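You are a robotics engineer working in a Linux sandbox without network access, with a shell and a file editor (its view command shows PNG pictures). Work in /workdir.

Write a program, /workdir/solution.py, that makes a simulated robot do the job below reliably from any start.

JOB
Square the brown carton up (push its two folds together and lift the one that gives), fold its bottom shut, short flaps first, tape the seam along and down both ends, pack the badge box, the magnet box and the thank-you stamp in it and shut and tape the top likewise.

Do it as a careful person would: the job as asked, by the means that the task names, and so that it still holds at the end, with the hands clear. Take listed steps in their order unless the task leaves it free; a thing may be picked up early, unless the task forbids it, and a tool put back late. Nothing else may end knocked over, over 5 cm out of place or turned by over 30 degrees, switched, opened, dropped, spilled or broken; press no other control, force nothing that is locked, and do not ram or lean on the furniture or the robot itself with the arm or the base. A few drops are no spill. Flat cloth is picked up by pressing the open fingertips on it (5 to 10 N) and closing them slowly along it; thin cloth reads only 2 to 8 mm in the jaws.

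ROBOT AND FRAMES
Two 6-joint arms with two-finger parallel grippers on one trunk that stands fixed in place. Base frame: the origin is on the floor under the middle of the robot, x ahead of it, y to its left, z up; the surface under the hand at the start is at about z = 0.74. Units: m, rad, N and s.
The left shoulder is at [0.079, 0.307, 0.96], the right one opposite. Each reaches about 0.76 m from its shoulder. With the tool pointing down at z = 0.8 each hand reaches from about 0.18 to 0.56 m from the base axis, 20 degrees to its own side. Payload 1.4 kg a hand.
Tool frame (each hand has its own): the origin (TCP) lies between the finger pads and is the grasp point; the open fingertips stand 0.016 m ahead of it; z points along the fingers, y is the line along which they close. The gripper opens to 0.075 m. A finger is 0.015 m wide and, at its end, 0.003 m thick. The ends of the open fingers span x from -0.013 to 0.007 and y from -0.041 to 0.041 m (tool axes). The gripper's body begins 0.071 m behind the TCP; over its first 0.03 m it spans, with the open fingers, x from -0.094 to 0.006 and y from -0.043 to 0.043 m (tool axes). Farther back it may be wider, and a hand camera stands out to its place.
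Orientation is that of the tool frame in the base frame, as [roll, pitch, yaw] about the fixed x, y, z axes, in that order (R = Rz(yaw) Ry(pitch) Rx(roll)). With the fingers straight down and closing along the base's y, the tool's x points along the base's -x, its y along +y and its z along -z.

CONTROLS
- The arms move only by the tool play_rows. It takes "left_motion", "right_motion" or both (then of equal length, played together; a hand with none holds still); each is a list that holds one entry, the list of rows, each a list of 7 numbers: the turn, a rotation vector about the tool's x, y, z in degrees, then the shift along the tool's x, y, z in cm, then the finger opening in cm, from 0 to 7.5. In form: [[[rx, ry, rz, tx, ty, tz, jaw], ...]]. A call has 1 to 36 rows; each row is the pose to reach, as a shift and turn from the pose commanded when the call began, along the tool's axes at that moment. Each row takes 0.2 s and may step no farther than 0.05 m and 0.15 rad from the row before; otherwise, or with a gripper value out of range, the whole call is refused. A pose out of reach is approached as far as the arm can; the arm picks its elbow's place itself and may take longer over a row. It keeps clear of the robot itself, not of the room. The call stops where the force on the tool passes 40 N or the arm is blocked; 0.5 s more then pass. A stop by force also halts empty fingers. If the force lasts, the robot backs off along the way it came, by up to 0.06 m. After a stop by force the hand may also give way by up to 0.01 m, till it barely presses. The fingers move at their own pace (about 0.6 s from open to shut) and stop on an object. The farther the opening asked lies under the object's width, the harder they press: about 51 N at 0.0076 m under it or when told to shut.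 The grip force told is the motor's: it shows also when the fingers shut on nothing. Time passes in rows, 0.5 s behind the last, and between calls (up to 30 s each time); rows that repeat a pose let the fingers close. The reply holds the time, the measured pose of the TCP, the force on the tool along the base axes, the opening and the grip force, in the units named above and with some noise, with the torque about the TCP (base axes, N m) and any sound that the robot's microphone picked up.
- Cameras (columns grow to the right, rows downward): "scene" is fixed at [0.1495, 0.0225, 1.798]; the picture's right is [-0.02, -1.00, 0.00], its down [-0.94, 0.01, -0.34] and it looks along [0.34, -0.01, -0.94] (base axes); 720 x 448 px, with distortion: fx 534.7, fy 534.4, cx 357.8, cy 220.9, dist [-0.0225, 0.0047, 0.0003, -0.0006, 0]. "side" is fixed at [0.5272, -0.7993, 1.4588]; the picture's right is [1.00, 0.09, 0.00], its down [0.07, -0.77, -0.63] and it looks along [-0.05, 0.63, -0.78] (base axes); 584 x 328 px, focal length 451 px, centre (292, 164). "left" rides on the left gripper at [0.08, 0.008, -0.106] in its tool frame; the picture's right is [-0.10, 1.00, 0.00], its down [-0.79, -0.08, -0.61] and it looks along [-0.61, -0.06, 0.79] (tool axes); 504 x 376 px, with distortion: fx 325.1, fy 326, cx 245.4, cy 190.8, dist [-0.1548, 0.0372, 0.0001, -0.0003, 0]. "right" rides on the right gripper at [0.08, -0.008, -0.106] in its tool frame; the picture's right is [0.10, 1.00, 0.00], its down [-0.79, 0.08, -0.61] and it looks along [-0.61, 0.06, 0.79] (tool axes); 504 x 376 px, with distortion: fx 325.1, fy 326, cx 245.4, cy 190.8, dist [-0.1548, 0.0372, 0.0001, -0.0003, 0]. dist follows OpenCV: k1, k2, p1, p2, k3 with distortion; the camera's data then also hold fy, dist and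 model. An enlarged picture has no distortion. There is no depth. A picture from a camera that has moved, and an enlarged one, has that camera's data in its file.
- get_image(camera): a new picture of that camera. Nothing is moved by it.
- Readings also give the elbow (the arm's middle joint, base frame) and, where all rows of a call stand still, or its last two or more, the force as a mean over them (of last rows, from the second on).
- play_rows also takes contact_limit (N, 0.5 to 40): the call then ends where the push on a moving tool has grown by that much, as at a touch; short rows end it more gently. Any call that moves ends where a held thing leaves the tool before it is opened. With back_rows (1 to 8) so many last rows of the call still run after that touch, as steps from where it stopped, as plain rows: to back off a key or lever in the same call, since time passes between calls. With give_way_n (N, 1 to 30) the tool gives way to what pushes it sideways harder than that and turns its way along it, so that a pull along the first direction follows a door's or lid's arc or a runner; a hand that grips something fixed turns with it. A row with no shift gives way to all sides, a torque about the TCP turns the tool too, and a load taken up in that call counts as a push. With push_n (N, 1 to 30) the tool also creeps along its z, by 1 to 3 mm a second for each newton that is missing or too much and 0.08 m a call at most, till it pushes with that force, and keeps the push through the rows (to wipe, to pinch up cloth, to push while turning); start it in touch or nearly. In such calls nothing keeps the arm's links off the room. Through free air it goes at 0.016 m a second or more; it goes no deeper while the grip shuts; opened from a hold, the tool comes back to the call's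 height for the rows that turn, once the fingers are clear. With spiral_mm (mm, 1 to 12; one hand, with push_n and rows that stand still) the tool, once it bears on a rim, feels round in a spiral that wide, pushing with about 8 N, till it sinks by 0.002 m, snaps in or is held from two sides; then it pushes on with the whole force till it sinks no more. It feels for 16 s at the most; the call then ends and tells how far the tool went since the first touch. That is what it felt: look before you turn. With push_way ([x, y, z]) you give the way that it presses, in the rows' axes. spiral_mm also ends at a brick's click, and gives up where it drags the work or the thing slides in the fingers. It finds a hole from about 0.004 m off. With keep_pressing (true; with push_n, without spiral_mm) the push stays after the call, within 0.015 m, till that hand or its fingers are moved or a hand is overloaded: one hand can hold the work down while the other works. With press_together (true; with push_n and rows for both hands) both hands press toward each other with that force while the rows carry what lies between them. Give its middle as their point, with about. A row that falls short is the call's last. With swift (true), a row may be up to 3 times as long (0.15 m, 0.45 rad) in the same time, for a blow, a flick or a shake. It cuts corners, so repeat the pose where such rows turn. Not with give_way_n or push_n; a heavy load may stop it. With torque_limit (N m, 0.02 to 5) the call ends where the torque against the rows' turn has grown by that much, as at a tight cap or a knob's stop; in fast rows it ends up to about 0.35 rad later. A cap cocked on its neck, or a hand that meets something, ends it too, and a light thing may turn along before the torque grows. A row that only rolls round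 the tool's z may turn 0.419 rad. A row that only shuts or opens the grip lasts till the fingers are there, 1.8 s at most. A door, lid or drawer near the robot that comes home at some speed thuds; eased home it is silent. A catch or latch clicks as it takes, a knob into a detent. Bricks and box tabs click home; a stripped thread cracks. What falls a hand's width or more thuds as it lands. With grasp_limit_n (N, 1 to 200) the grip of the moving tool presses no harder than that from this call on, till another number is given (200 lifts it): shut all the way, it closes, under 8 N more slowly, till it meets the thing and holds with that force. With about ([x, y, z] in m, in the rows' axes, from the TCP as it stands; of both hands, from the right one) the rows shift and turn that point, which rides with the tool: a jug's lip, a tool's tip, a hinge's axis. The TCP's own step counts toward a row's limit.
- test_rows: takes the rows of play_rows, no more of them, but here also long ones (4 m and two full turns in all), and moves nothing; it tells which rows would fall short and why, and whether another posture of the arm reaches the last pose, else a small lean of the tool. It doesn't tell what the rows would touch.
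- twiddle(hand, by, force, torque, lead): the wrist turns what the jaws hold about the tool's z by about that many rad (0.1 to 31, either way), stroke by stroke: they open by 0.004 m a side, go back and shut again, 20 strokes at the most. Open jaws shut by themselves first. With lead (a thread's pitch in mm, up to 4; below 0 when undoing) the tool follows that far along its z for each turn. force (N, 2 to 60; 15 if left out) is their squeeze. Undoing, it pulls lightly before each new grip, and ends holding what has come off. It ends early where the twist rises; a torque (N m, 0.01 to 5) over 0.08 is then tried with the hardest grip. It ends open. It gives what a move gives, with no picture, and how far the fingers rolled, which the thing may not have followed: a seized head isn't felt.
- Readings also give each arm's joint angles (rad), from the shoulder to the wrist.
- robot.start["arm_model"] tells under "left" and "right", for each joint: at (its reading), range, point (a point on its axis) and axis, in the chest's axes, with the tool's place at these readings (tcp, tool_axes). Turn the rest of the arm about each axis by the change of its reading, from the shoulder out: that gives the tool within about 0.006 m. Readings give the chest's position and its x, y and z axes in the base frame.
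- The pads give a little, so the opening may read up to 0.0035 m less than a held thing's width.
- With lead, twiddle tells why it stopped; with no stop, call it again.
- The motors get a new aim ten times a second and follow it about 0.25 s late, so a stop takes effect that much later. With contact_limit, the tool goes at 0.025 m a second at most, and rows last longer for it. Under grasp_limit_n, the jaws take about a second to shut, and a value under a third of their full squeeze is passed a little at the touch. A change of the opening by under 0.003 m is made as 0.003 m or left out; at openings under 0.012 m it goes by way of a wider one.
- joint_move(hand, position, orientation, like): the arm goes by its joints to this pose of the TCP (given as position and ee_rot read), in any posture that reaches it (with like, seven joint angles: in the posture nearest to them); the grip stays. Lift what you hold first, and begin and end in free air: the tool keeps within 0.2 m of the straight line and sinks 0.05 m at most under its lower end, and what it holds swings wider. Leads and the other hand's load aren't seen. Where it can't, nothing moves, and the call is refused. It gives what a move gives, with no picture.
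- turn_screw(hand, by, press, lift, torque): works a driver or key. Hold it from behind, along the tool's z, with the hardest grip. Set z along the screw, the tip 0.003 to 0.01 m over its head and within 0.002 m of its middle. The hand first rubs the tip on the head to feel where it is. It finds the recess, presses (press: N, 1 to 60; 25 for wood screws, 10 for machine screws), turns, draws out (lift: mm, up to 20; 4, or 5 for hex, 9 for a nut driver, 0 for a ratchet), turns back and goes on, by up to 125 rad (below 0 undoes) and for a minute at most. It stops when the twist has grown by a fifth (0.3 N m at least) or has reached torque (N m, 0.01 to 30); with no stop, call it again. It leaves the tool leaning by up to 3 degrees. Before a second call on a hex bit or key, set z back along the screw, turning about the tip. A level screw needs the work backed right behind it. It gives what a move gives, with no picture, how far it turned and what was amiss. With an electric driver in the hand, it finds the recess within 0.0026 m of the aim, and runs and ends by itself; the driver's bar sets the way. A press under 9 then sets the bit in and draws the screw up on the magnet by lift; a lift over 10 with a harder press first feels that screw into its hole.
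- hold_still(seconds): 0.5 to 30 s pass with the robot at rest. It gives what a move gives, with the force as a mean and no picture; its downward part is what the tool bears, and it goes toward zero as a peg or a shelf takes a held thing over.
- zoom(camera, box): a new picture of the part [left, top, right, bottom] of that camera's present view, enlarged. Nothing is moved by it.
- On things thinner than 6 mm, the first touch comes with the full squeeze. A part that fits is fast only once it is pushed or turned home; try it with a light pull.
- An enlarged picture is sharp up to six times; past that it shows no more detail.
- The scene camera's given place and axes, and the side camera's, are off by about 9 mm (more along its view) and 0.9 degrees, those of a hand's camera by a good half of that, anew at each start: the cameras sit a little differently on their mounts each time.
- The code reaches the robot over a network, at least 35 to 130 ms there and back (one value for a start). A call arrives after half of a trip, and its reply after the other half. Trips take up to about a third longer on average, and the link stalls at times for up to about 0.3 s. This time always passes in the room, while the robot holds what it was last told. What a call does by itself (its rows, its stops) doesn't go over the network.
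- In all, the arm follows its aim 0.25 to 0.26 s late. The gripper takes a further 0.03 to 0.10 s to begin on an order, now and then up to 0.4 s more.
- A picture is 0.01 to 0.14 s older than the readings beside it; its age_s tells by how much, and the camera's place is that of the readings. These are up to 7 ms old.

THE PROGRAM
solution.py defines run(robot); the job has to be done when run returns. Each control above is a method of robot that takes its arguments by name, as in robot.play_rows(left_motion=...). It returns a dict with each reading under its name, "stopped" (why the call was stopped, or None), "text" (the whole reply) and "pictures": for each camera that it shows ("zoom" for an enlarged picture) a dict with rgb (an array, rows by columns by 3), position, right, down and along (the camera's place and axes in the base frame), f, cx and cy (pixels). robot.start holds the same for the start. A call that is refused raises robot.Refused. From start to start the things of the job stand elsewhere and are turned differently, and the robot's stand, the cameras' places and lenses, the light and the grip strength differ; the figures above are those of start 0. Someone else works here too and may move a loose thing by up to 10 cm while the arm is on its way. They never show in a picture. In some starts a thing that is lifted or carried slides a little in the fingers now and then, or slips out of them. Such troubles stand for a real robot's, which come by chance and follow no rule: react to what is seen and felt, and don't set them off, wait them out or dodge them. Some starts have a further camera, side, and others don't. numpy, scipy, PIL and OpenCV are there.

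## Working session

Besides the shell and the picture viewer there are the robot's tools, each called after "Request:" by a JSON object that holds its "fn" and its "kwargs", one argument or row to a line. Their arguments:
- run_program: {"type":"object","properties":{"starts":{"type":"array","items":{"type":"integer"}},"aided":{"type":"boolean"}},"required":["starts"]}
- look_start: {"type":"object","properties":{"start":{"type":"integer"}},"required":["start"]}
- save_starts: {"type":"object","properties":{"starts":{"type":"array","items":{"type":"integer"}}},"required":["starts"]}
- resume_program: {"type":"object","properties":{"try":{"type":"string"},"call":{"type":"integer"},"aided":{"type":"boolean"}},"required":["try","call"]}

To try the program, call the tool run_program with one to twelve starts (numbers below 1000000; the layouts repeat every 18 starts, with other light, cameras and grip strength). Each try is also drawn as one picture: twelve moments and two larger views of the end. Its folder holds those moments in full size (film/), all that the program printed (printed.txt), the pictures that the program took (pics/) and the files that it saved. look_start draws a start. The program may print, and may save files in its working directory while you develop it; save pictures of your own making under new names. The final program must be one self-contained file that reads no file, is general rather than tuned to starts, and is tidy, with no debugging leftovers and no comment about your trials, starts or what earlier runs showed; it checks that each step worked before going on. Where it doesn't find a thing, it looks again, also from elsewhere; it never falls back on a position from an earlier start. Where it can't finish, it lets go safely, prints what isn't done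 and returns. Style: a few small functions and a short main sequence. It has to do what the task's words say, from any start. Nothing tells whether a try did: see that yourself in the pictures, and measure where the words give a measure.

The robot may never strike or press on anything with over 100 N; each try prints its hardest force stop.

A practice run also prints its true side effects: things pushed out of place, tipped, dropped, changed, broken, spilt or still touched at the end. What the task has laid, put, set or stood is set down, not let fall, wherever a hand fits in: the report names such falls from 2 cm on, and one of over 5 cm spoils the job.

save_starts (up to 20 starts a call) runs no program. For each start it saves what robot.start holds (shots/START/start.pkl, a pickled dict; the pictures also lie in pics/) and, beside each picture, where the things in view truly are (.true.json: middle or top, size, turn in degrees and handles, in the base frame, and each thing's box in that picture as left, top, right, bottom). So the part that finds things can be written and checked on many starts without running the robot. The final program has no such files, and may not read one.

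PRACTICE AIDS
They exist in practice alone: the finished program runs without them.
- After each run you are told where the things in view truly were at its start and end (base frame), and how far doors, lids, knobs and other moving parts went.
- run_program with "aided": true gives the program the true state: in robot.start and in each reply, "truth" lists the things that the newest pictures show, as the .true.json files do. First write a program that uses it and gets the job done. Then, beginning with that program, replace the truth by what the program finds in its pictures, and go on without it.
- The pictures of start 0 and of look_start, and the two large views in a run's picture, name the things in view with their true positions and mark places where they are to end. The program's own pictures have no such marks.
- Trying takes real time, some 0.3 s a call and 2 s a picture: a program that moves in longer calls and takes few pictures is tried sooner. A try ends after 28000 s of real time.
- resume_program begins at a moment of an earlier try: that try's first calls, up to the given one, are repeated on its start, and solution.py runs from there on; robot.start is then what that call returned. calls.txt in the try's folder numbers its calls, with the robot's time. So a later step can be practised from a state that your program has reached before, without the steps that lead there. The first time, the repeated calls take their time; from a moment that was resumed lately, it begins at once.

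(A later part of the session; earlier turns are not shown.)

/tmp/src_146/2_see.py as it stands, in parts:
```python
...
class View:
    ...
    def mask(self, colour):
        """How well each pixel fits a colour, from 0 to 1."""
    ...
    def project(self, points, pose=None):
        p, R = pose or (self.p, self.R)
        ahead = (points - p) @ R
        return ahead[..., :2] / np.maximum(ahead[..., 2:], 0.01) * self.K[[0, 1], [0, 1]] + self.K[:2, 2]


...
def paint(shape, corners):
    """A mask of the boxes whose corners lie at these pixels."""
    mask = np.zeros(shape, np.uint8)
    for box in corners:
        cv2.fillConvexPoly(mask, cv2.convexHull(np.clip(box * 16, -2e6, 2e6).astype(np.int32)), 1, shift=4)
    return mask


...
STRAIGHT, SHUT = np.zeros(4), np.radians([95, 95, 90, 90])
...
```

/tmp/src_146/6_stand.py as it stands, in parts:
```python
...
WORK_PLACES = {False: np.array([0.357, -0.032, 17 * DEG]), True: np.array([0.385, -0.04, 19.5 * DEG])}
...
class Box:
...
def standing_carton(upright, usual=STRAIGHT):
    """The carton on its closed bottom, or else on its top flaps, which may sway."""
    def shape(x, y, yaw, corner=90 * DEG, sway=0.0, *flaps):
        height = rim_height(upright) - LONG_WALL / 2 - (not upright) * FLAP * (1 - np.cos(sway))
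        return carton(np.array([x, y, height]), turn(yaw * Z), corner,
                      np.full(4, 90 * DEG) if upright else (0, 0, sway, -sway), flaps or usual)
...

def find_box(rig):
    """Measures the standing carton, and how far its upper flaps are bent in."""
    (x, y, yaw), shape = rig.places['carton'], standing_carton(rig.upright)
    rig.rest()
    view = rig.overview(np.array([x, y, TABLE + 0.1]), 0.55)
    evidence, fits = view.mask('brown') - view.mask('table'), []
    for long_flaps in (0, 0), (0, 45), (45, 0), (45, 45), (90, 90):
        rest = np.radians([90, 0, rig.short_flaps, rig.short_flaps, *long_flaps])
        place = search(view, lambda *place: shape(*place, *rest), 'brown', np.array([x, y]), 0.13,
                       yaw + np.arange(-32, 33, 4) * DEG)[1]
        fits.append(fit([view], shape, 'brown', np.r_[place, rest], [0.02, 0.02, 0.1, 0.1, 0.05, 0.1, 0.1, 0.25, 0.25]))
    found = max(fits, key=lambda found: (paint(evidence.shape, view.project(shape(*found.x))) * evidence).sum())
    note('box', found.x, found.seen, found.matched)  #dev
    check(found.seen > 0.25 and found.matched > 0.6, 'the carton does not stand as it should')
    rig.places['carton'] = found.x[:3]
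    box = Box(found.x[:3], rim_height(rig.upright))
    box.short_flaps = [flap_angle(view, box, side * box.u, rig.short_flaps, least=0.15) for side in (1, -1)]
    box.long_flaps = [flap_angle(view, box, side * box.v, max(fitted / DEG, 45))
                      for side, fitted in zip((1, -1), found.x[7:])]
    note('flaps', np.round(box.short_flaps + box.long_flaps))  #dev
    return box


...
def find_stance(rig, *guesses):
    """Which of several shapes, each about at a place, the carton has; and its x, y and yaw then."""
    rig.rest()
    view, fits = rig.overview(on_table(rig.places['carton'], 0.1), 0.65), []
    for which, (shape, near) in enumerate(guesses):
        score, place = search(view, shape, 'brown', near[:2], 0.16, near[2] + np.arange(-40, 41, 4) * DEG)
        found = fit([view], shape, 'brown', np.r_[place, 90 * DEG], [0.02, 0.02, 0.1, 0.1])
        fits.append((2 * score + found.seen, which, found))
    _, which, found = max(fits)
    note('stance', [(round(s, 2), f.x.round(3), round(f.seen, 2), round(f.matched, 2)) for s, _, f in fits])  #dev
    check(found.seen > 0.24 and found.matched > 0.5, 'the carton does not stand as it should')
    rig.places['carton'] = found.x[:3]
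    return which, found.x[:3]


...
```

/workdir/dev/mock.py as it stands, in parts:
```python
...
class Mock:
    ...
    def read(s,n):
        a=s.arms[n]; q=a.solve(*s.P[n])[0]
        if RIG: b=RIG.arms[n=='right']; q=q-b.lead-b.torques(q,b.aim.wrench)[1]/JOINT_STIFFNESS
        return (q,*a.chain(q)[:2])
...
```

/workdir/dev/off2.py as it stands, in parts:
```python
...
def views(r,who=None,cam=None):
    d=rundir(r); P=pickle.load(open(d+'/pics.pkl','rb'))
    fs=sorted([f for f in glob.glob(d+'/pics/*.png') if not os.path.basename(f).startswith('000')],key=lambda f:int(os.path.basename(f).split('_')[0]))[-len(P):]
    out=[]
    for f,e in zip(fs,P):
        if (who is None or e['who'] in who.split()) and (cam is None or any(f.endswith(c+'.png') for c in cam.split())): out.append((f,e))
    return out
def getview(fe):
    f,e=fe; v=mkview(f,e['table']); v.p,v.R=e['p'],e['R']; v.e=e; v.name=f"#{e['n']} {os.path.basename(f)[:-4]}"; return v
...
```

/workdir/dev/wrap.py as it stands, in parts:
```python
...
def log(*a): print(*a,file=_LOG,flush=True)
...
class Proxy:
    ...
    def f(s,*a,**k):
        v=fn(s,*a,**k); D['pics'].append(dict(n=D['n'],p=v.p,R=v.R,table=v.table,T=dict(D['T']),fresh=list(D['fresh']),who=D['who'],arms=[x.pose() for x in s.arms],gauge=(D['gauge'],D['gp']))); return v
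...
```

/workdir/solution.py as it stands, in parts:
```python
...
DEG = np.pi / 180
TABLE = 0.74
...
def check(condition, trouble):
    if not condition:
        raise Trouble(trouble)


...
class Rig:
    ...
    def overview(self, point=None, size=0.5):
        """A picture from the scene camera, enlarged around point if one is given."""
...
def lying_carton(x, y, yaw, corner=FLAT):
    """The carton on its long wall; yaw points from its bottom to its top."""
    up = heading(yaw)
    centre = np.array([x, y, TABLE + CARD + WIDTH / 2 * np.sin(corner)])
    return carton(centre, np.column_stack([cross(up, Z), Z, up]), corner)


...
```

```bash
cd /workdir; nproc; cat > /tmp/t7.py <<'E'
exec(open('dev/off2.py').read())
import re
from multiprocessing import Pool
cv2.setNumThreads(1)
def job(d):
    out=[]
    try: V=views(d[5:8]+':'+d.split('start')[1],'find_stance')
    except Exception as e: return out
    L=open(d+'/log.txt').read().split('\n'); step=None; recs=[]
    for i,l in enumerate(L):
        if l.startswith('== '): step=l.split()[1]
        if l.startswith('  stance'): recs.append((step,l))
    if len(recs)!=len(V): return out
    up=False
    for (step,l),fe in zip(recs,V):
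        m=re.findall(r'\(([-\d.]+), array\(\[([^\]]*)\]\), ([\d.]+), ([\d.]+)\)',l)
        xs=[np.array([float(t) for t in b.split(',')]) for a,b,c,e in m]; tot=[float(a) for a,b,c,e in m]
        shapes=(lying_carton,standing_carton(False)) if step=='stand' else (standing_carton(up,STRAIGHT if up else SHUT),carton_on_end)
        v=getview(fe); ev=v.mask('brown')-v.mask('table')
        P=[paint(ev.shape,v.project(s(*x))) for s,x in zip(shapes,xs)]
        E=[float((p*ev).sum()) for p in P]; U=float((np.maximum(*P)*np.maximum(ev,0)).sum())
        w=int(np.argmax(tot)); out.append((d[5:],step,up,w,round(tot[w]-tot[1-w],2),round((E[w]-E[1-w])/U,2),round(E[w]/P[w].sum(),2),round(E[1-w]/P[1-w].sum(),2)))
        if step!='stand' and w==1: up=True
    return out
D=[f[:-8] for f in sorted(glob.glob('runs/1[0-4]*/log.txt')) if '  stance' in open(f).read()]
with Pool(4) as p: R=sum(p.map(job,D),[])
print(len(R))
for r in sorted(R,key=lambda r:r[4])[:12]: print(r)
print()
for r in sorted(R,key=lambda r:r[5])[:12]: print(r)
print()
for r in sorted(R,key=lambda r:r[6])[:4]: print(r)
for k in (2,4,8): print(k,[round(x,2) for x in sorted(r[4]+k*r[5] for r in R)[:6]],[round(x,2) for x in sorted(r[4]+k*(r[6]-r[7]) for r in R)[:6]])
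E
python3 /tmp/t7.py
```

```text
2
362
('109_start47', 'stand', False, 1, 0.11, 0.12, np.float64(0.94), np.float64(0.68))
('126_start71', 'turn_over', True, 0, 0.15, 0.09, np.float64(0.92), np.float64(0.86))
('121_start63', 'stand', False, 1, 0.28, 0.13, np.float64(0.93), np.float64(0.69))
('107_start31', 'turn_over', False, 1, 0.3, 0.02, np.float64(0.95), np.float64(0.87))
('147_start107', 'turn_over', True, 0, 0.3, 0.08, np.float64(0.93), np.float64(0.88))
('126_start77', 'turn_over', False, 0, 0.32, 0.13, np.float64(0.96), np.float64(0.92))
('147_start112', 'turn_over', False, 1, 0.39, 0.07, np.float64(0.95), np.float64(0.8))
('147_start112', 'turn_over', False, 0, 0.42, 0.1, np.float64(0.94), np.float64(0.89))
('120_start51', 'turn_over', True, 0, 0.43, 0.12, np.float64(0.95), np.float64(0.96))
('107_start31', 'turn_over', False, 0, 0.44, 0.19, np.float64(0.96), np.float64(0.85))
('126_start77', 'turn_over', False, 1, 0.45, 0.03, np.float64(0.96), np.float64(0.87))
('107_start35', 'turn_over', True, 0, 0.48, 0.1, np.float64(0.93), np.float64(0.87))

('107_start35', 'turn_over', False, 1, 0.7, 0.01, np.float64(0.92), np.float64(0.89))
('126_start71', 'turn_over', False, 1, 0.68, 0.01, np.float64(0.94), np.float64(0.92))
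('147_start107', 'turn_over', False, 1, 0.71, 0.01, np.float64(0.94), np.float64(0.93))
('107_start31', 'turn_over', False, 1, 0.3, 0.02, np.float64(0.95), np.float64(0.87))
('126_start77', 'turn_over', False, 1, 0.45, 0.03, np.float64(0.96), np.float64(0.87))
('107_start28', 'turn_over', False, 1, 0.72, 0.05, np.float64(0.92), np.float64(0.83))
('120_start62', 'turn_over', False, 1, 0.48, 0.05, np.float64(0.91), np.float64(0.79))
('107_start28', 'turn_over', True, 0, 0.9, 0.07, np.float64(0.92), np.float64(0.97))
('147_start105', 'turn_over', True, 0, 1.01, 0.07, np.float64(0.93), np.float64(0.94))
('147_start112', 'turn_over', False, 1, 0.39, 0.07, np.float64(0.95), np.float64(0.8))
('126_start74', 'turn_over', True, 0, 0.78, 0.08, np.float64(0.92), np.float64(0.96))
('147_start107', 'turn_over', True, 0, 0.3, 0.08, np.float64(0.93), np.float64(0.88))

('133_start101', 'stand', False, 1, 1.12, 1.28, np.float64(0.79), np.float64(-0.15))
('133_start94', 'stand', False, 1, 1.59, 1.7, np.float64(0.8), np.float64(-0.23))
('109_start41', 'stand', False, 1, 2.04, 1.68, np.float64(0.81), np.float64(-0.24))
('126_start70', 'stand', False, 1, 1.59, 0.8, np.float64(0.82), np.float64(0.08))
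2 [0.33, 0.34, 0.35, 0.46, 0.51, 0.53] [np.float64(0.27), np.float64(0.4), np.float64(0.4), np.float64(0.41), np.float64(0.46), np.float64(0.52)]
4 [0.38, 0.51, 0.57, 0.59, 0.62, 0.67] [np.float64(0.39), np.float64(0.39), np.float64(0.48), np.float64(0.5), np.float64(0.62), np.float64(0.62)]
8 [0.46, 0.69, 0.76, 0.78, 0.79, 0.87] [np.float64(0.35), np.float64(0.46), np.float64(0.5), np.float64(0.54), np.float64(0.62), np.float64(0.62)]
```

```bash
cd /workdir; python3 - <<'E'
def sub(path,a,b):
    s=open(path).read(); assert s.count(a)==1,(path,a,s.count(a)); open(path,'w').write(s.replace(a,b))
p='src/6_stand.py'
sub(p,'def find_box(rig):','''def brown_within(view, boxes):
    """How many pixels within the boxes' outline are brown, less those that show bare table."""
    return max(1.0, (paint(view.warm.shape, view.project(boxes)) * (view.mask('brown') - view.mask('table'))).sum())


def find_box(rig):''')
sub(p,"""    view = rig.overview(np.array([x, y, TABLE + 0.1]), 0.55)
    evidence, fits = view.mask('brown') - view.mask('table'), []
""","""    view, fits = rig.overview(np.array([x, y, TABLE + 0.1]), 0.55), []
""")
sub(p,"key=lambda found: (paint(evidence.shape, view.project(shape(*found.x))) * evidence).sum())","key=lambda found: brown_within(view, shape(*found.x)))")
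sub(p,"""        fits.append((2 * score + found.seen, which, found))
    _, which, found = max(fits)
    note('stance', [(round(s, 2), f.x.round(3), round(f.seen, 2), round(f.matched, 2)) for s, _, f in fits])  #dev
    check(found.seen > 0.24 and found.matched > 0.5, 'the carton does not stand as it should')
    rig.places['carton'] = found.x[:3]
    return which, found.x[:3]
""","""        score = 2 * score + found.seen
        fits.append((score + 6 * np.log(brown_within(view, shape(*found.x))), score, which, found.x[:3]))
    _, score, which, place = max(fits)
    note('stance', [(round(t, 2), round(s, 2), x.round(3)) for t, s, _, x in fits])  #dev
    check(score > 2.4, 'the carton does not stand as it should')
    rig.places['carton'] = place
    return which, place
""")
E
cat > /tmp/t8.py <<'E'
exec(open('dev/off2.py').read())
note=print
for r,i in (('147:113',1),('147:113',0),('109:47',1)):
    v=getview(views(r,'find_stance')[i])
    class R_:
        places={'carton':np.array([0.397,-0.012,0])}; upright=False; short_flaps=0
        rest=staticmethod(lambda:None); overview=staticmethod(lambda *a:v)
    w=find_stance(R_,(lambda x, y, yaw, corner=90 * DEG: lying_carton(x, y, yaw, corner),R_.places['carton']), (standing_carton(False), WORK_PLACES[False])); print(w)
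    if w[0]: find_box(R_)
E
python3 /tmp/t8.py; ./fin.py; awk 'length>120' solution.py; wc -l solution.py; python3 -m pyflakes solution.py 2>&1 | head; grep -n "note(\|#dev\|D\[" solution.py; cp solution.py /tmp/solution_final_148.py; rm -rf /tmp/src_148; cp -r src /tmp/src_148; cat src/5_square.py
```

```text
stance [(np.float64(1.76), 1.76, array([ 0.366, -0.044,  0.303])), (np.float32(58.73), 3.36, array([ 0.354, -0.031,  0.305]))]
(1, array([ 0.354, -0.031,  0.305]))
box [ 0.35  -0.027  0.304  1.562  0.075 -0.029  0.04   0.066 -0.128] 0.6676737160120846 0.8565891472868217
flaps [ -3.   4.   0. -10.]
stance [(np.float32(66.63), 4.63, array([ 0.398, -0.013, -0.056])), (np.float32(58.73), 1.84, array([ 0.391, -0.001, -0.054]))]
(0, array([ 0.398, -0.013, -0.056]))
stance [(np.float32(63.56), 3.67, array([ 0.355, -0.058,  0.315])), (np.float32(64.43), 3.72, array([ 0.355, -0.024,  0.304]))]
(1, array([ 0.355, -0.024,  0.304]))
box [ 0.354 -0.023  0.314  1.512  0.013 -0.013  0.011  0.033 -0.087] 0.7169811320754716 0.8715596330275229
flaps [-1.  1. -2. -8.]
1849 lines
1849 solution.py
python3.13: No module named pyflakes

# ---- squaring the carton up

FLAT_PLACE = np.array([0.385, -0.075, 0.0])


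def slide_flat(rig, place):
    """Slides the flat carton towards its place with a fingertip of each hand."""
    swing = np.clip(-place[2], -40 * DEG, 40 * DEG)
    way = on_table(FLAT_PLACE) - 0.045 * X * (abs(place[2]) > 35 * DEG) - on_table(place)

    def point(arm, share):
        middle = on_table(place) + way * share + max(0.335 - place[0], 0) * heading(swing * share)
        return middle + 0.105 * arm.side * cross(Z, heading(swing * (share - 0.5)))

    def finger(arm, tilt, share, height, force=0):
        push = force * (0.4 * (share > 0) * unit(point(arm, 1) - point(arm, 0)) - Z)
        return touch(point(arm, share) + height * Z, frame(lean(X - arm.side * Y, tilt), Y + arm.side * X / 3), push, 0)

    def fingers(*state):
        return {arm: finger(arm, tilt, *state) for arm, tilt in tilts.items()}

    tilts = {arm: max((20, 28, 36, 44), key=lambda tilt: min(0.1, arm.ease([finger(arm, tilt, 0, 0.011, 3.5)])))
             for arm in rig.arms}
    rig.travel(fingers(0, 0.09))
    rig.move([fingers(0, 0.016), fingers(0, 0.011, 3.5)], step=0.02, rows=2)
    rig.move([fingers(share, 0.011, 3.5) for share in (0.25, 0.5, 0.75, 1)], step=0.015, hold=2)
    rig.move([fingers(1, 0.08)], hold=0)


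def centre_flat(rig):
    """Brings the flat carton between the arms, its bottom towards the robot."""
    for slides in range(9):
        place = rig.places['carton'] = find_flat(rig)[0]
        note('flat', place)  #dev
        if (np.abs(place - FLAT_PLACE) < [0.018, 0.025, (5 if slides < 5 else 8) * DEG]).all():
            return place
        slide_flat(rig, place)
    raise Trouble('the flat carton could not be brought between the arms')


def find_lying(rig, corner):
    """The x, y and yaw of the carton on its side, and the angle of its corners."""
    x, y, yaw = rig.places['carton'][:3]
    rig.rest()
    view = rig.overview(np.array([x, y, TABLE + 0.06]), 0.62)
    fits = []
    for angle in {corner, *np.radians([2, 35, 65, 90, 110])}:
        place = search(view, lambda *place: lying_carton(*place, angle), 'brown', np.array([x, y]), 0.14,
                       yaw + np.arange(-30, 31, 5) * DEG)[1]
        fits.append(fit([view], lying_carton, 'brown', np.r_[place, angle], [0.02, 0.02, 0.1, 0.2]))
    best = max(fits, key=lambda found: found.seen)
    note('lying', best.x, best.seen, sorted(round(f.seen, 2) for f in fits))  #dev
    check(best.seen > 0.4, 'the carton does not lie as it should')
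    rig.places['carton'] = best.x[:3]
    return best.x


def bend_corners(rig, place):
    """Pushes the two folds together, lifts the right one and bends the corners as far as they go."""
    *_, yaw, corner = place
    up, left = heading(yaw), cross(Z, heading(yaw))
    pivot = on_table(place, CARD) + (WIDTH / 2 * np.cos(corner) - LENGTH / 2) * left
    level = np.zeros(2)

    def fingers(angle, force, gap=0.0, above=0.0, down=(0, 0), overhang=0):
        wall_angle = min(angle, 106 * DEG)
        wall, floor = turn(-wall_angle * up) @ -left, turn((angle - wall_angle) * up) @ left
        early, late = np.interp(angle, [0.15, 0.5], [1, 0]), np.interp(angle, [0.35, 1.35], [0, not overhang])
        tips = np.outer(level + above, Z) + np.outer(np.multiply(gap, [1, -1]), left) + pivot + [
            (LENGTH + 0.001 + 0.004 * late) * floor + 0.006 * late * wall,
            (WIDTH + 0.001 - 0.013 * late) * wall - 0.004 * late * left - (0.009 - 0.009 * early) * Z]
        push, tilt = force * unit(tips[1] - tips[0]), 4 + 18 * early + 4 * late - overhang
        return {rig.left: touch(tips[0], frame(lean(-left, 45) + 0.3 * late * up, left),
                                push - down[0] * Z, 0, TIP - 0.0025 * Y),
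                rig.right: touch(tips[1], frame(lean(left, tilt) + 0.15 * late * up, left),
                                 -push - down[1] * Z, 0, TIP + 0.0025 * Y)}

    def push_and_lift(force):
        """The angle at which the folds give, if they do; they need less of a push the higher one is lifted."""
        rig.move([fingers(FLAT, 7, down=(2.5, 0))], step=0.008, rows=3, hold=2)
        check(abs(rig.span() - LENGTH - WIDTH) < 0.025, 'the folds are not between the fingers')
        rig.move([fingers(8 * DEG, 10, down=(2.5, -0.7)), fingers(9 * DEG, force, down=(2.5, -0.7))], rows=3, hold=2)
        flat = rig.span()
        rig.move([fingers(16 * DEG, force, down=(2, 0))], step=0.008, hold=0)
        for angle, less, overhang in (30, 4, 0), (45, 6, 14), (60, 10, 18):
            rig.move([fingers(angle * DEG, force - less, down=(1 + bool(overhang), 0), overhang=overhang)], step=0.008)
            note('span', force, angle, flat, rig.span())  #dev
            if flat - rig.span() > 0.005:
                return angle * DEG
        rig.move([fingers(30 * DEG, 10, down=(2, 0), overhang=1)], step=0.012, hold=0)
        return None

    rig.travel(fingers(corner, 0, 0.03, 0.1))
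    rig.move([fingers(corner, 0, 0.015, 0.015)], step=0.02)
    if corner > 15 * DEG:
        rig.move([fingers(corner, 0, 0.012, 0.003), fingers(corner, 0, 0.002)], step=0.005)
    else:
        gaps = 0.009, 0.012
        rig.move([fingers(FLAT, 0, gaps, (0.003, -0.0045)), fingers(FLAT, 0, gaps, (-0.002, -0.0095), (3, 3))],
                 rows=2, hold=2)
        level += [arm.pose()[0][2] - arm.aim.p[2] - 0.002 for arm in rig.arms]
        note('level', level)  #dev
        pivot += 0.011 * left  # The leaning left finger would judder over the table, so the carton is pushed to it.
        rig.move([fingers(FLAT, 0, (0, 0.021), 0, (2, 0)), fingers(FLAT, 1, (0, -0.002), 0, (2, 0))],
                 step=0.005, rows=3)
        corner = push_and_lift(22) or push_and_lift(28)
        if not corner:
            rig.move([fingers(FLAT, 8), fingers(FLAT, 0, 0.01)], step=0.01)
            raise Trouble('the folds did not give')
    for start in corner, 106 * DEG:
        rig.move([fingers(angle * DEG, np.interp(angle, [35, 50, 70, 105], [9, 6, 4, 2]))
                  for angle in range(42, 147, 8) if angle * DEG > start + 0.05], step=0.012, hold=5)
        rig.move([fingers(angle * DEG, 1.5) for angle in range(138, 105, -8)], step=0.012, hold=0)
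    rig.move([fingers(95 * DEG, 0), fingers(80 * DEG, 0, 0.015)], step=0.012, hold=0)
    rig.shift({arm: 0.04 * arm.side * left + 0.04 * Z for arm in rig.arms})


def square(rig):
    """Opens the carton, and bends its corners past square until they spring back to just that."""
    place = find_lying(rig, FLAT)
    for _ in range(4):
        if place[3] < 15 * DEG:
            place[:3] = centre_flat(rig)
        if place[3] < 80 * DEG:
            bend_corners(rig, place)
            place = find_lying(rig, 85 * DEG)
    check(place[3] > 75 * DEG, 'the carton does not stay square')
```

Request:
{"fn": "run_program", "kwargs": {
  "starts": [114,115,116,117,118,119,120,121,122,123,124,125]
}}

```text
start 114: the program ran to its end; ended at 976 s after 615 calls; force stops 0; side effects: none; picture: runs/148_start114/film.png
truly, at the start (base frame, m): brown carton middle [0.393, -0.212, 0.742], turned -94.0 degrees; badge box middle [0.285, 0.066, 0.755], turned 67.0 degrees; brown carton inside top [0.348, -0.209, 0.818], turned -94.0 degrees; magnet box middle [0.387, 0.064, 0.757], turned 105.0 degrees; thank-you stamp middle [0.496, 0.074, 0.752], turned -113.0 degrees; brown carton back wall middle [0.383, -0.361, 0.751], turned to 178.0 degrees (shut 90.0, open 0.0); brown carton back bottom flap middle [0.294, -0.355, 0.751], turned to 0.0 degrees (shut 90.0, open 0.0); brown carton back top flap middle [0.471, -0.367, 0.751], turned to 0.0 degrees (shut 90.0, open 0.0); brown carton front bottom flap middle [0.304, -0.206, 0.742], turned to 0.0 degrees (shut 90.0, open 0.0); brown carton left wall middle [0.395, -0.177, 0.748], turned to 2.0 degrees (shut 90.0, open 0.0); brown carton left bottom flap middle [0.31, -0.171, 0.748], turned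 to 0.0 degrees (shut 90.0, open 0.0); brown carton front top flap middle [0.481, -0.218, 0.742], turned to 0.0 degrees (shut 90.0, open 0.0); brown carton left top flap middle [0.48, -0.182, 0.748], turned to 0.0 degrees (shut 90.0, open 0.0); teal tape gun middle [0.404, -0.586, 0.769], turned 10.0 degrees; leaflet middle [0.749, -0.25, 0.873], turned -90.0 degrees
truly, at the end (base frame, m): brown carton middle [0.356, 0.028, 0.792], turned 20.0 degrees; badge box middle [0.388, -0.019, 0.761], turned 19.0 degrees; brown carton inside top [0.382, -0.044, 0.748], turned 20.0 degrees; magnet box middle [0.409, -0.075, 0.763], turned -161.0 degrees; thank-you stamp middle [0.383, -0.014, 0.788], turned -161.0 degrees; brown carton back top flap middle [0.403, -0.085, 0.866], turned to 53.1 degrees (shut 90.0, open 0.0); brown carton left top flap middle [0.315, -0.066, 0.836], turned to 94.5 degrees (shut 90.0, open 0.0); brown carton left wall middle [0.28, -0.08, 0.792], turned to 87.4 degrees (shut 90.0, open 0.0); brown carton back wall middle [0.414, -0.114, 0.792], turned to 92.6 degrees (shut 90.0, open 0.0); brown carton front top flap middle [0.366, 0.0, 0.866], turned to 53.1 degrees (shut 90.0, open 0.0); brown carton left bottom flap middle [0.315, -0.066, 0.748], turned to 93.5 degrees (shut 90.0, open 0.0)
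truly, parts that move: brown carton back wall turns from 90 (shut) to 0 (open) degrees: 178 at the start, 45 to 178 on the way, 92.6 at the end; brown carton back bottom flap turns from 90 (shut) to 0 (open) degrees: 0 at the start, -22.1 to 90.6 on the way, 90.2 at the end; brown carton back top flap turns from 90 (shut) to 0 (open) degrees: 0 at the start, -3.2 to 90.4 on the way, 53.1 at the end; brown carton front bottom flap turns from 90 (shut) to 0 (open) degrees: 0 at the start, -1.4 to 90.5 on the way, 90.2 at the end; brown carton left wall turns from 90 (shut) to 0 (open) degrees: 2 at the start, 2 to 135 on the way, 87.4 at the end; brown carton left bottom flap turns from 90 (shut) to 0 (open) degrees: 0 at the start, 0 to 166.2 on the way, 93.5 at the end; brown carton front top flap turns from 90 (shut) to 0 (open) degrees: 0 at the start, -1.1 to 90.4 on the way, 53.1 at the end; brown carton left top flap turns from 90 (shut) to 0 (open) degrees: 0 at the start, 0 to 165.5 on the way, 94.5 at the end
pack: the badge box is not in the fingers
tape: stopped in row 7 (right hand): the held thing left the tool; the commanded pose is now the measured one
tape: the tape gun is nowhere to be seen
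tape: the tape gun is nowhere to be seen
tape: the tape gun is nowhere to be seen
tape: the tape gun is nowhere to be seen
tape: the tape gun is nowhere to be seen
tape: the tape gun is nowhere to be seen
Not done: tape the top

start 115: the program ran to its end; ended at 840 s after 511 calls; force stops 0; side effects: none; picture: runs/148_start115/film.png
truly, at the start (base frame, m): badge box middle [0.475, 0.119, 0.755], turned -116.0 degrees; brown carton inside top [0.466, -0.071, 0.818], turned -108.0 degrees; magnet box middle [0.32, 0.097, 0.757], turned 96.0 degrees; thank-you stamp middle [0.527, 0.254, 0.752], turned -36.0 degrees; brown carton back bottom flap middle [0.377, -0.2, 0.751], turned to 0.0 degrees (shut 90.0, open 0.0); brown carton front bottom flap middle [0.424, -0.057, 0.742], turned to 0.0 degrees (shut 90.0, open 0.0); brown carton right bottom flap middle [0.37, -0.234, 0.744], turned to -0.0 degrees (shut 90.0, open 0.0); brown carton left bottom flap middle [0.439, -0.025, 0.748], turned to 0.0 degrees (shut 90.0, open 0.0); brown carton back wall middle [0.462, -0.227, 0.751], turned to 178.0 degrees (shut 90.0, open 0.0); brown carton right wall middle [0.451, -0.261, 0.744], turned to 2.0 degrees (shut 90.0, open 0.0); brown carton left wall middle [0.519, -0.052, 0.748], turned to 2.0 degrees (shut 90.0, open 0.0); brown carton back top flap middle [0.546, -0.255, 0.751], turned to 0.0 degrees (shut 90.0, open 0.0); brown carton front top flap middle [0.593, -0.112, 0.742], turned to 0.0 degrees (shut 90.0, open 0.0); brown carton right top flap middle [0.532, -0.287, 0.744], turned to -0.0 degrees (shut 90.0, open 0.0); brown carton left top flap middle [0.6, -0.078, 0.748], turned to 0.0 degrees (shut 90.0, open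 0.0)
truly, at the end (base frame, m): brown carton middle [0.356, 0.037, 0.792], turned 19.0 degrees; brown carton inside top [0.381, -0.036, 0.748], turned 19.0 degrees; magnet box middle [0.402, -0.062, 0.763], turned -159.0 degrees; teal tape gun middle [0.401, -0.534, 0.769], turned 25.0 degrees; brown carton left top flap middle [0.314, -0.058, 0.835], turned to 96.4 degrees (shut 90.0, open 0.0); brown carton back top flap middle [0.4, -0.07, 0.843], turned to 90.5 degrees (shut 90.0, open 0.0); brown carton back wall middle [0.413, -0.106, 0.792], turned to 92.6 degrees (shut 90.0, open 0.0); brown carton left wall middle [0.279, -0.072, 0.792], turned to 87.4 degrees (shut 90.0, open 0.0); brown carton front top flap middle [0.369, 0.001, 0.843], turned to 90.4 degrees (shut 90.0, open 0.0)
truly, parts that move: brown carton back bottom flap turns from 90 (shut) to 0 (open) degrees: 0 at the start, -21.9 to 90.5 on the way, 90 at the end; brown carton front bottom flap turns from 90 (shut) to 0 (open) degrees: 0 at the start, -1.4 to 90.5 on the way, 90 at the end; brown carton right bottom flap turns from 90 (shut) to 0 (open) degrees: -0 at the start, -0 to 166 on the way, 89.7 at the end; brown carton left bottom flap turns from 90 (shut) to 0 (open) degrees: 0 at the start, 0 to 167 on the way, 93.2 at the end; brown carton back wall turns from 90 (shut) to 0 (open) degrees: 178 at the start, 45 to 178 on the way, 92.6 at the end; brown carton right wall turns from 90 (shut) to 0 (open) degrees: 2 at the start, 2 to 135 on the way, 87.4 at the end; brown carton left wall turns from 90 (shut) to 0 (open) degrees: 2 at the start, 2 to 135 on the way, 87.4 at the end; brown carton back top flap turns from 90 (shut) to 0 (open) degrees: 0 at the start, -1.2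 to 90.5 on the way, 90.5 at the end
The carton is packed and taped shut.

start 116: the program ran to its end; ended at 793 s after 505 calls; force stops 0; side effects: none; picture: runs/148_start116/film.png
truly, at the start (base frame, m): brown carton middle [0.396, -0.049, 0.742], turned -75.0 degrees; badge box middle [0.437, 0.274, 0.755], turned -1.0 degrees; brown carton inside top [0.353, -0.06, 0.818], turned -75.0 degrees; magnet box middle [0.332, 0.185, 0.757], turned -15.0 degrees; thank-you stamp middle [0.47, 0.141, 0.752], turned -20.0 degrees; brown carton front bottom flap middle [0.31, -0.072, 0.742], turned to 0.0 degrees (shut 90.0, open 0.0); brown carton left bottom flap middle [0.305, -0.037, 0.748], turned to 0.0 degrees (shut 90.0, open 0.0); brown carton left wall middle [0.387, -0.015, 0.748], turned to 2.0 degrees (shut 90.0, open 0.0); brown carton back bottom flap middle [0.349, -0.217, 0.751], turned to 0.0 degrees (shut 90.0, open 0.0); brown carton back wall middle [0.435, -0.194, 0.751], turned to 178.0 degrees (shut 90.0, open 0.0); brown carton right bottom flap middle [0.362, -0.249, 0.744], turned to -0.0 degrees (shut 90.0, open 0.0); brown carton left top flap middle [0.469, 0.007, 0.748], turned to 0.0 degrees (shut 90.0, open 0.0); brown carton right wall middle [0.444, -0.228, 0.744], turned to 2.0 degrees (shut 90.0, open 0.0); brown carton front top flap middle [0.482, -0.026, 0.742], turned to 0.0 degrees (shut 90.0, open 0.0); brown carton back top flap middle [0.521, -0.17, 0.751], turned to 0.0 degrees (shut 90.0, open 0.0); teal tape gun middle [0.378, -0.427, 0.769], turned 25.0 degrees
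truly, at the end (base frame, m): brown carton middle [0.366, 0.026, 0.792], turned 18.0 degrees; badge box middle [0.389, -0.016, 0.761], turned 27.0 degrees; brown carton inside top [0.39, -0.047, 0.748], turned 18.0 degrees; magnet box middle [0.411, -0.073, 0.763], turned 19.0 degrees; thank-you stamp middle [0.391, -0.022, 0.788], turned 18.0 degrees; teal tape gun middle [0.382, -0.429, 0.769], turned 24.0 degrees; brown carton left top flap middle [0.322, -0.067, 0.835], turned to 95.9 degrees (shut 90.0, open 0.0); brown carton back top flap middle [0.408, -0.082, 0.843], turned to 90.5 degrees (shut 90.0, open 0.0); brown carton back wall middle [0.42, -0.118, 0.792], turned to 92.6 degrees (shut 90.0, open 0.0); brown carton left wall middle [0.287, -0.081, 0.792], turned to 87.4 degrees (shut 90.0, open 0.0); brown carton front top flap middle [0.378, -0.01, 0.843], turned to 90.5 degrees (shut 90.0, open 0.0); brown carton left bottom flap middle [0.322, -0.067, 0.749], turned to 95.1 degrees (shut 90.0, open 0.0)
truly, parts that move: brown carton front bottom flap turns from 90 (shut) to 0 (open) degrees: 0 at the start, -1.5 to 90.5 on the way, 90 at the end; brown carton left bottom flap turns from 90 (shut) to 0 (open) degrees: 0 at the start, 0 to 168.8 on the way, 95.1 at the end; brown carton left wall turns from 90 (shut) to 0 (open) degrees: 2 at the start, 2 to 135 on the way, 87.4 at the end; brown carton back bottom flap turns from 90 (shut) to 0 (open) degrees: 0 at the start, -21.3 to 90.5 on the way, 90 at the end; brown carton back wall turns from 90 (shut) to 0 (open) degrees: 178 at the start, 45 to 178 on the way, 92.6 at the end; brown carton right bottom flap turns from 90 (shut) to 0 (open) degrees: -0 at the start, -0 to 167.3 on the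 way, 89.7 at the end; brown carton left top flap turns from 90 (shut) to 0 (open) degrees: 0 at the start, 0 to 162.4 on the way, 95.9 at the end; brown carton right wall turns from 90 (shut) to 0 (open) degrees: 2 at the start, 2 to 135 on the way, 87.4 at the end
The carton is packed and taped shut.

start 117: the program ran to its end; ended at 764 s after 485 calls; force stops 0; side effects: none; picture: runs/148_start117/film.png
truly, at the start (base frame, m): brown carton middle [0.307, -0.124, 0.742], turned -80.0 degrees; badge box middle [0.369, 0.185, 0.755], turned 85.0 degrees; brown carton inside top [0.264, -0.132, 0.818], turned -80.0 degrees; magnet box middle [0.422, 0.069, 0.757], turned -109.0 degrees; thank-you stamp middle [0.566, 0.084, 0.752], turned 137.0 degrees; brown carton left wall middle [0.301, -0.089, 0.748], turned to 2.0 degrees (shut 90.0, open 0.0); brown carton front bottom flap middle [0.22, -0.14, 0.742], turned to 0.0 degrees (shut 90.0, open 0.0); brown carton left bottom flap middle [0.218, -0.104, 0.748], turned to 0.0 degrees (shut 90.0, open 0.0); brown carton back wall middle [0.334, -0.271, 0.751], turned to 178.0 degrees (shut 90.0, open 0.0); brown carton back bottom flap middle [0.247, -0.287, 0.751], turned to 0.0 degrees (shut 90.0, open 0.0); brown carton left top flap middle [0.385, -0.074, 0.748], turned to 0.0 degrees (shut 90.0, open 0.0); brown carton front top flap middle [0.395, -0.108, 0.742], turned to 0.0 degrees (shut 90.0, open 0.0); brown carton back top flap middle [0.421, -0.256, 0.751], turned to 0.0 degrees (shut 90.0, open 0.0); teal tape gun middle [0.456, -0.505, 0.769], turned 28.0 degrees
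truly, at the end (base frame, m): brown carton middle [0.365, 0.026, 0.792], turned 19.0 degrees; badge box middle [0.389, -0.017, 0.761], turned -160.0 degrees; brown carton inside top [0.389, -0.047, 0.748], turned 19.0 degrees; magnet box middle [0.408, -0.075, 0.765], turned -161.0 degrees; thank-you stamp middle [0.389, -0.023, 0.788], turned -160.0 degrees; teal tape gun middle [0.452, -0.505, 0.769], turned 28.0 degrees; brown carton left top flap middle [0.322, -0.069, 0.835], turned to 96.2 degrees (shut 90.0, open 0.0); brown carton back top flap middle [0.408, -0.082, 0.843], turned to 90.5 degrees (shut 90.0, open 0.0); brown carton back wall middle [0.42, -0.118, 0.792], turned to 92.6 degrees (shut 90.0, open 0.0); brown carton left wall middle [0.287, -0.082, 0.792], turned to 87.4 degrees (shut 90.0, open 0.0); brown carton front top flap middle [0.377, -0.011, 0.843], turned to 90.4 degrees (shut 90.0, open 0.0); brown carton left bottom flap middle [0.322, -0.068, 0.745], turned to 89.7 degrees (shut 90.0, open 0.0)
truly, parts that move: brown carton left wall turns from 90 (shut) to 0 (open) degrees: 2 at the start, 2 to 135 on the way, 87.4 at the end; brown carton front bottom flap turns from 90 (shut) to 0 (open) degrees: 0 at the start, -0.3 to 90.4 on the way, 90 at the end; brown carton left bottom flap turns from 90 (shut) to 0 (open) degrees: 0 at the start, 0 to 169.2 on the way, 89.7 at the end; brown carton back wall turns from 90 (shut) to 0 (open) degrees: 178 at the start, 45 to 178 on the way, 92.6 at the end; brown carton back bottom flap turns from 90 (shut) to 0 (open) degrees: 0 at the start, -22.6 to 90.5 on the way, 90 at the end; brown carton left top flap turns from 90 (shut) to 0 (open) degrees: 0 at the start, 0 to 167.9 on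 the way, 96.2 at the end; brown carton front top flap turns from 90 (shut) to 0 (open) degrees: 0 at the start, -1.1 to 90.5 on the way, 90.4 at the end; brown carton back top flap turns from 90 (shut) to 0 (open) degrees: 0 at the start, -0.7 to 90.5 on the way, 90.5 at the end
The carton is packed and taped shut.

start 118: the program ran to its end; ended at 988 s after 599 calls; force stops 0; side effects: none; picture: runs/148_start118/film.png
truly, at the start (base frame, m): brown carton middle [0.362, 0.053, 0.742], turned -65.0 degrees; badge box middle [0.246, 0.251, 0.755], turned 80.0 degrees; brown carton inside top [0.321, 0.034, 0.818], turned -65.0 degrees; magnet box middle [0.365, 0.293, 0.757], turned 99.0 degrees; thank-you stamp middle [0.577, 0.172, 0.752], turned -45.0 degrees; brown carton back bottom flap middle [0.345, -0.12, 0.751], turned to 0.0 degrees (shut 90.0, open 0.0); brown carton left wall middle [0.347, 0.085, 0.748], turned to 2.0 degrees (shut 90.0, open 0.0); brown carton left top flap middle [0.424, 0.121, 0.748], turned to 0.0 degrees (shut 90.0, open 0.0); brown carton front bottom flap middle [0.281, 0.016, 0.742], turned to 0.0 degrees (shut 90.0, open 0.0); brown carton left bottom flap middle [0.27, 0.049, 0.748], turned to 0.0 degrees (shut 90.0, open 0.0); brown carton right bottom flap middle [0.363, -0.15, 0.744], turned to -0.0 degrees (shut 90.0, open 0.0); brown carton back wall middle [0.425, -0.083, 0.751], turned to 178.0 degrees (shut 90.0, open 0.0); brown carton front top flap middle [0.442, 0.091, 0.742], turned to 0.0 degrees (shut 90.0, open 0.0); brown carton right wall middle [0.44, -0.115, 0.744], turned to 2.0 degrees (shut 90.0, open 0.0); brown carton back top flap middle [0.506, -0.045, 0.751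], turned to 0.0 degrees (shut 90.0, open 0.0); teal tape gun middle [0.409, -0.388, 0.769], turned 14.0 degrees
truly, at the end (base frame, m): brown carton middle [0.371, 0.03, 0.792], turned 20.0 degrees; badge box middle [0.392, -0.013, 0.76], turned 24.0 degrees; brown carton inside top [0.397, -0.042, 0.748], turned 20.0 degrees; thank-you stamp middle [0.393, -0.016, 0.788], turned 21.0 degrees; teal tape gun middle [0.409, -0.388, 0.769], turned 14.0 degrees; brown carton left top flap middle [0.33, -0.065, 0.836], turned to 95.3 degrees (shut 90.0, open 0.0); brown carton back top flap middle [0.416, -0.076, 0.843], turned to 90.6 degrees (shut 90.0, open 0.0); brown carton left wall middle [0.295, -0.079, 0.792], turned to 87.4 degrees (shut 90.0, open 0.0); brown carton back wall middle [0.429, -0.112, 0.792], turned to 92.6 degrees (shut 90.0, open 0.0); brown carton front top flap middle [0.384, -0.006, 0.843], turned to 90.4 degrees (shut 90.0, open 0.0); brown carton left bottom flap middle [0.33, -0.065, 0.745], turned to 89.7 degrees (shut 90.0, open 0.0)
truly, parts that move: brown carton back bottom flap turns from 90 (shut) to 0 (open) degrees: 0 at the start, -21.5 to 90.6 on the way, 90 at the end; brown carton left wall turns from 90 (shut) to 0 (open) degrees: 2 at the start, 2 to 135 on the way, 87.4 at the end; brown carton left top flap turns from 90 (shut) to 0 (open) degrees: 0 at the start, 0 to 163.2 on the way, 95.3 at the end; brown carton front bottom flap turns from 90 (shut) to 0 (open) degrees: 0 at the start, -1.5 to 90.5 on the way, 90 at the end; brown carton left bottom flap turns from 90 (shut) to 0 (open) degrees: 0 at the start, 0 to 167.6 on the way, 89.7 at the end; brown carton right bottom flap turns from 90 (shut) to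 0 (open) degrees: -0 at the start, -0.1 to 166.6 on the way, 89.7 at the end; brown carton back wall turns from 90 (shut) to 0 (open) degrees: 178 at the start, 45 to 178 on the way, 92.6 at the end; brown carton front top flap turns from 90 (shut) to 0 (open) degrees: 0 at the start, -1 to 90.5 on the way, 90.4 at the end
tape: stopped in row 7 (right hand): the held thing left the tool; the commanded pose is now the measured one
tape: stopped in row 9 (right hand): the held thing left the tool; the commanded pose is now the measured one
The carton is packed and taped shut.

start 119: the program ran to its end; ended at 960 s after 610 calls; force stops 0; side effects: none; picture: runs/148_start119/film.png
truly, at the start (base frame, m): badge box middle [0.312, 0.106, 0.755], turned -67.0 degrees; brown carton inside top [0.258, -0.126, 0.818], turned -87.0 degrees; magnet box middle [0.463, 0.123, 0.757], turned 70.0 degrees; thank-you stamp middle [0.556, 0.092, 0.752], turned 66.0 degrees; brown carton left wall middle [0.301, -0.088, 0.748], turned to 2.0 degrees (shut 90.0, open 0.0); brown carton left bottom flap middle [0.216, -0.093, 0.748], turned to 0.0 degrees (shut 90.0, open 0.0); brown carton front bottom flap middle [0.214, -0.128, 0.742], turned to 0.0 degrees (shut 90.0, open 0.0); brown carton left top flap middle [0.386, -0.084, 0.748], turned to 0.0 degrees (shut 90.0, open 0.0); brown carton back wall middle [0.31, -0.273, 0.751], turned to 178.0 degrees (shut 90.0, open 0.0); brown carton front top flap middle [0.392, -0.119, 0.742], turned to 0.0 degrees (shut 90.0, open 0.0); brown carton back bottom flap middle [0.222, -0.278, 0.751], turned to 0.0 degrees (shut 90.0, open 0.0); brown carton back top flap middle [0.399, -0.269, 0.751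], turned to 0.0 degrees (shut 90.0, open 0.0)
truly, at the end (base frame, m): brown carton middle [0.368, 0.026, 0.792], turned 20.0 degrees; brown carton inside top [0.395, -0.046, 0.748], turned 20.0 degrees; magnet box middle [0.416, -0.073, 0.763], turned 21.0 degrees; thank-you stamp middle [0.396, -0.019, 0.788], turned 21.0 degrees; brown carton back top flap middle [0.417, -0.088, 0.866], turned to 53.2 degrees (shut 90.0, open 0.0); brown carton left top flap middle [0.328, -0.069, 0.837], turned to 93.4 degrees (shut 90.0, open 0.0); brown carton left wall middle [0.293, -0.084, 0.792], turned to 87.4 degrees (shut 90.0, open 0.0); brown carton back wall middle [0.427, -0.116, 0.792], turned to 92.6 degrees (shut 90.0, open 0.0); brown carton front top flap middle [0.379, -0.003, 0.866], turned to 53.1 degrees (shut 90.0, open 0.0)
truly, parts that move: brown carton left wall turns from 90 (shut) to 0 (open) degrees: 2 at the start, 2 to 135 on the way, 87.4 at the end; brown carton left bottom flap turns from 90 (shut) to 0 (open) degrees: 0 at the start, 0 to 165.1 on the way, 93.8 at the end; brown carton front bottom flap turns from 90 (shut) to 0 (open) degrees: 0 at the start, -0.8 to 90.5 on the way, 90.2 at the end; brown carton left top flap turns from 90 (shut) to 0 (open) degrees: 0 at the start, 0 to 162.5 on the way, 93.4 at the end; brown carton back wall turns from 90 (shut) to 0 (open) degrees: 178 at the start, 45 to 178 on the way, 92.6 at the end; brown carton front top flap turns from 90 (shut) to 0 (open) degrees: 0 at the start, -0.7 to 90.4 on the way, 53.1 at the end; brown carton back bottom flap turns from 90 (shut) to 0 (open) degrees: 0 at the start, -21.8 to 90.5 on the way, 90.2 at the end; brown carton back top flap turns from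 90 (shut) to 0 (open) degrees: 0 at the start, -1.8 to 90.5 on the way, 53.2 at the end
clear_table: stopped in row 12 (left hand): the held thing left the tool; the commanded pose is now the measured one
tape: stopped in row 8 (right hand): the held thing left the tool; the commanded pose is now the measured one
tape: the tape gun is nowhere to be seen
tape: the tape gun is nowhere to be seen
tape: the tape gun is nowhere to be seen
tape: the tape gun is nowhere to be seen
tape: the tape gun is nowhere to be seen
tape: the tape gun is nowhere to be seen
Not done: tape the top

start 120: the program ran to its end; ended at 801 s after 502 calls; force stops 0; side effects: none; picture: runs/148_start120/film.png
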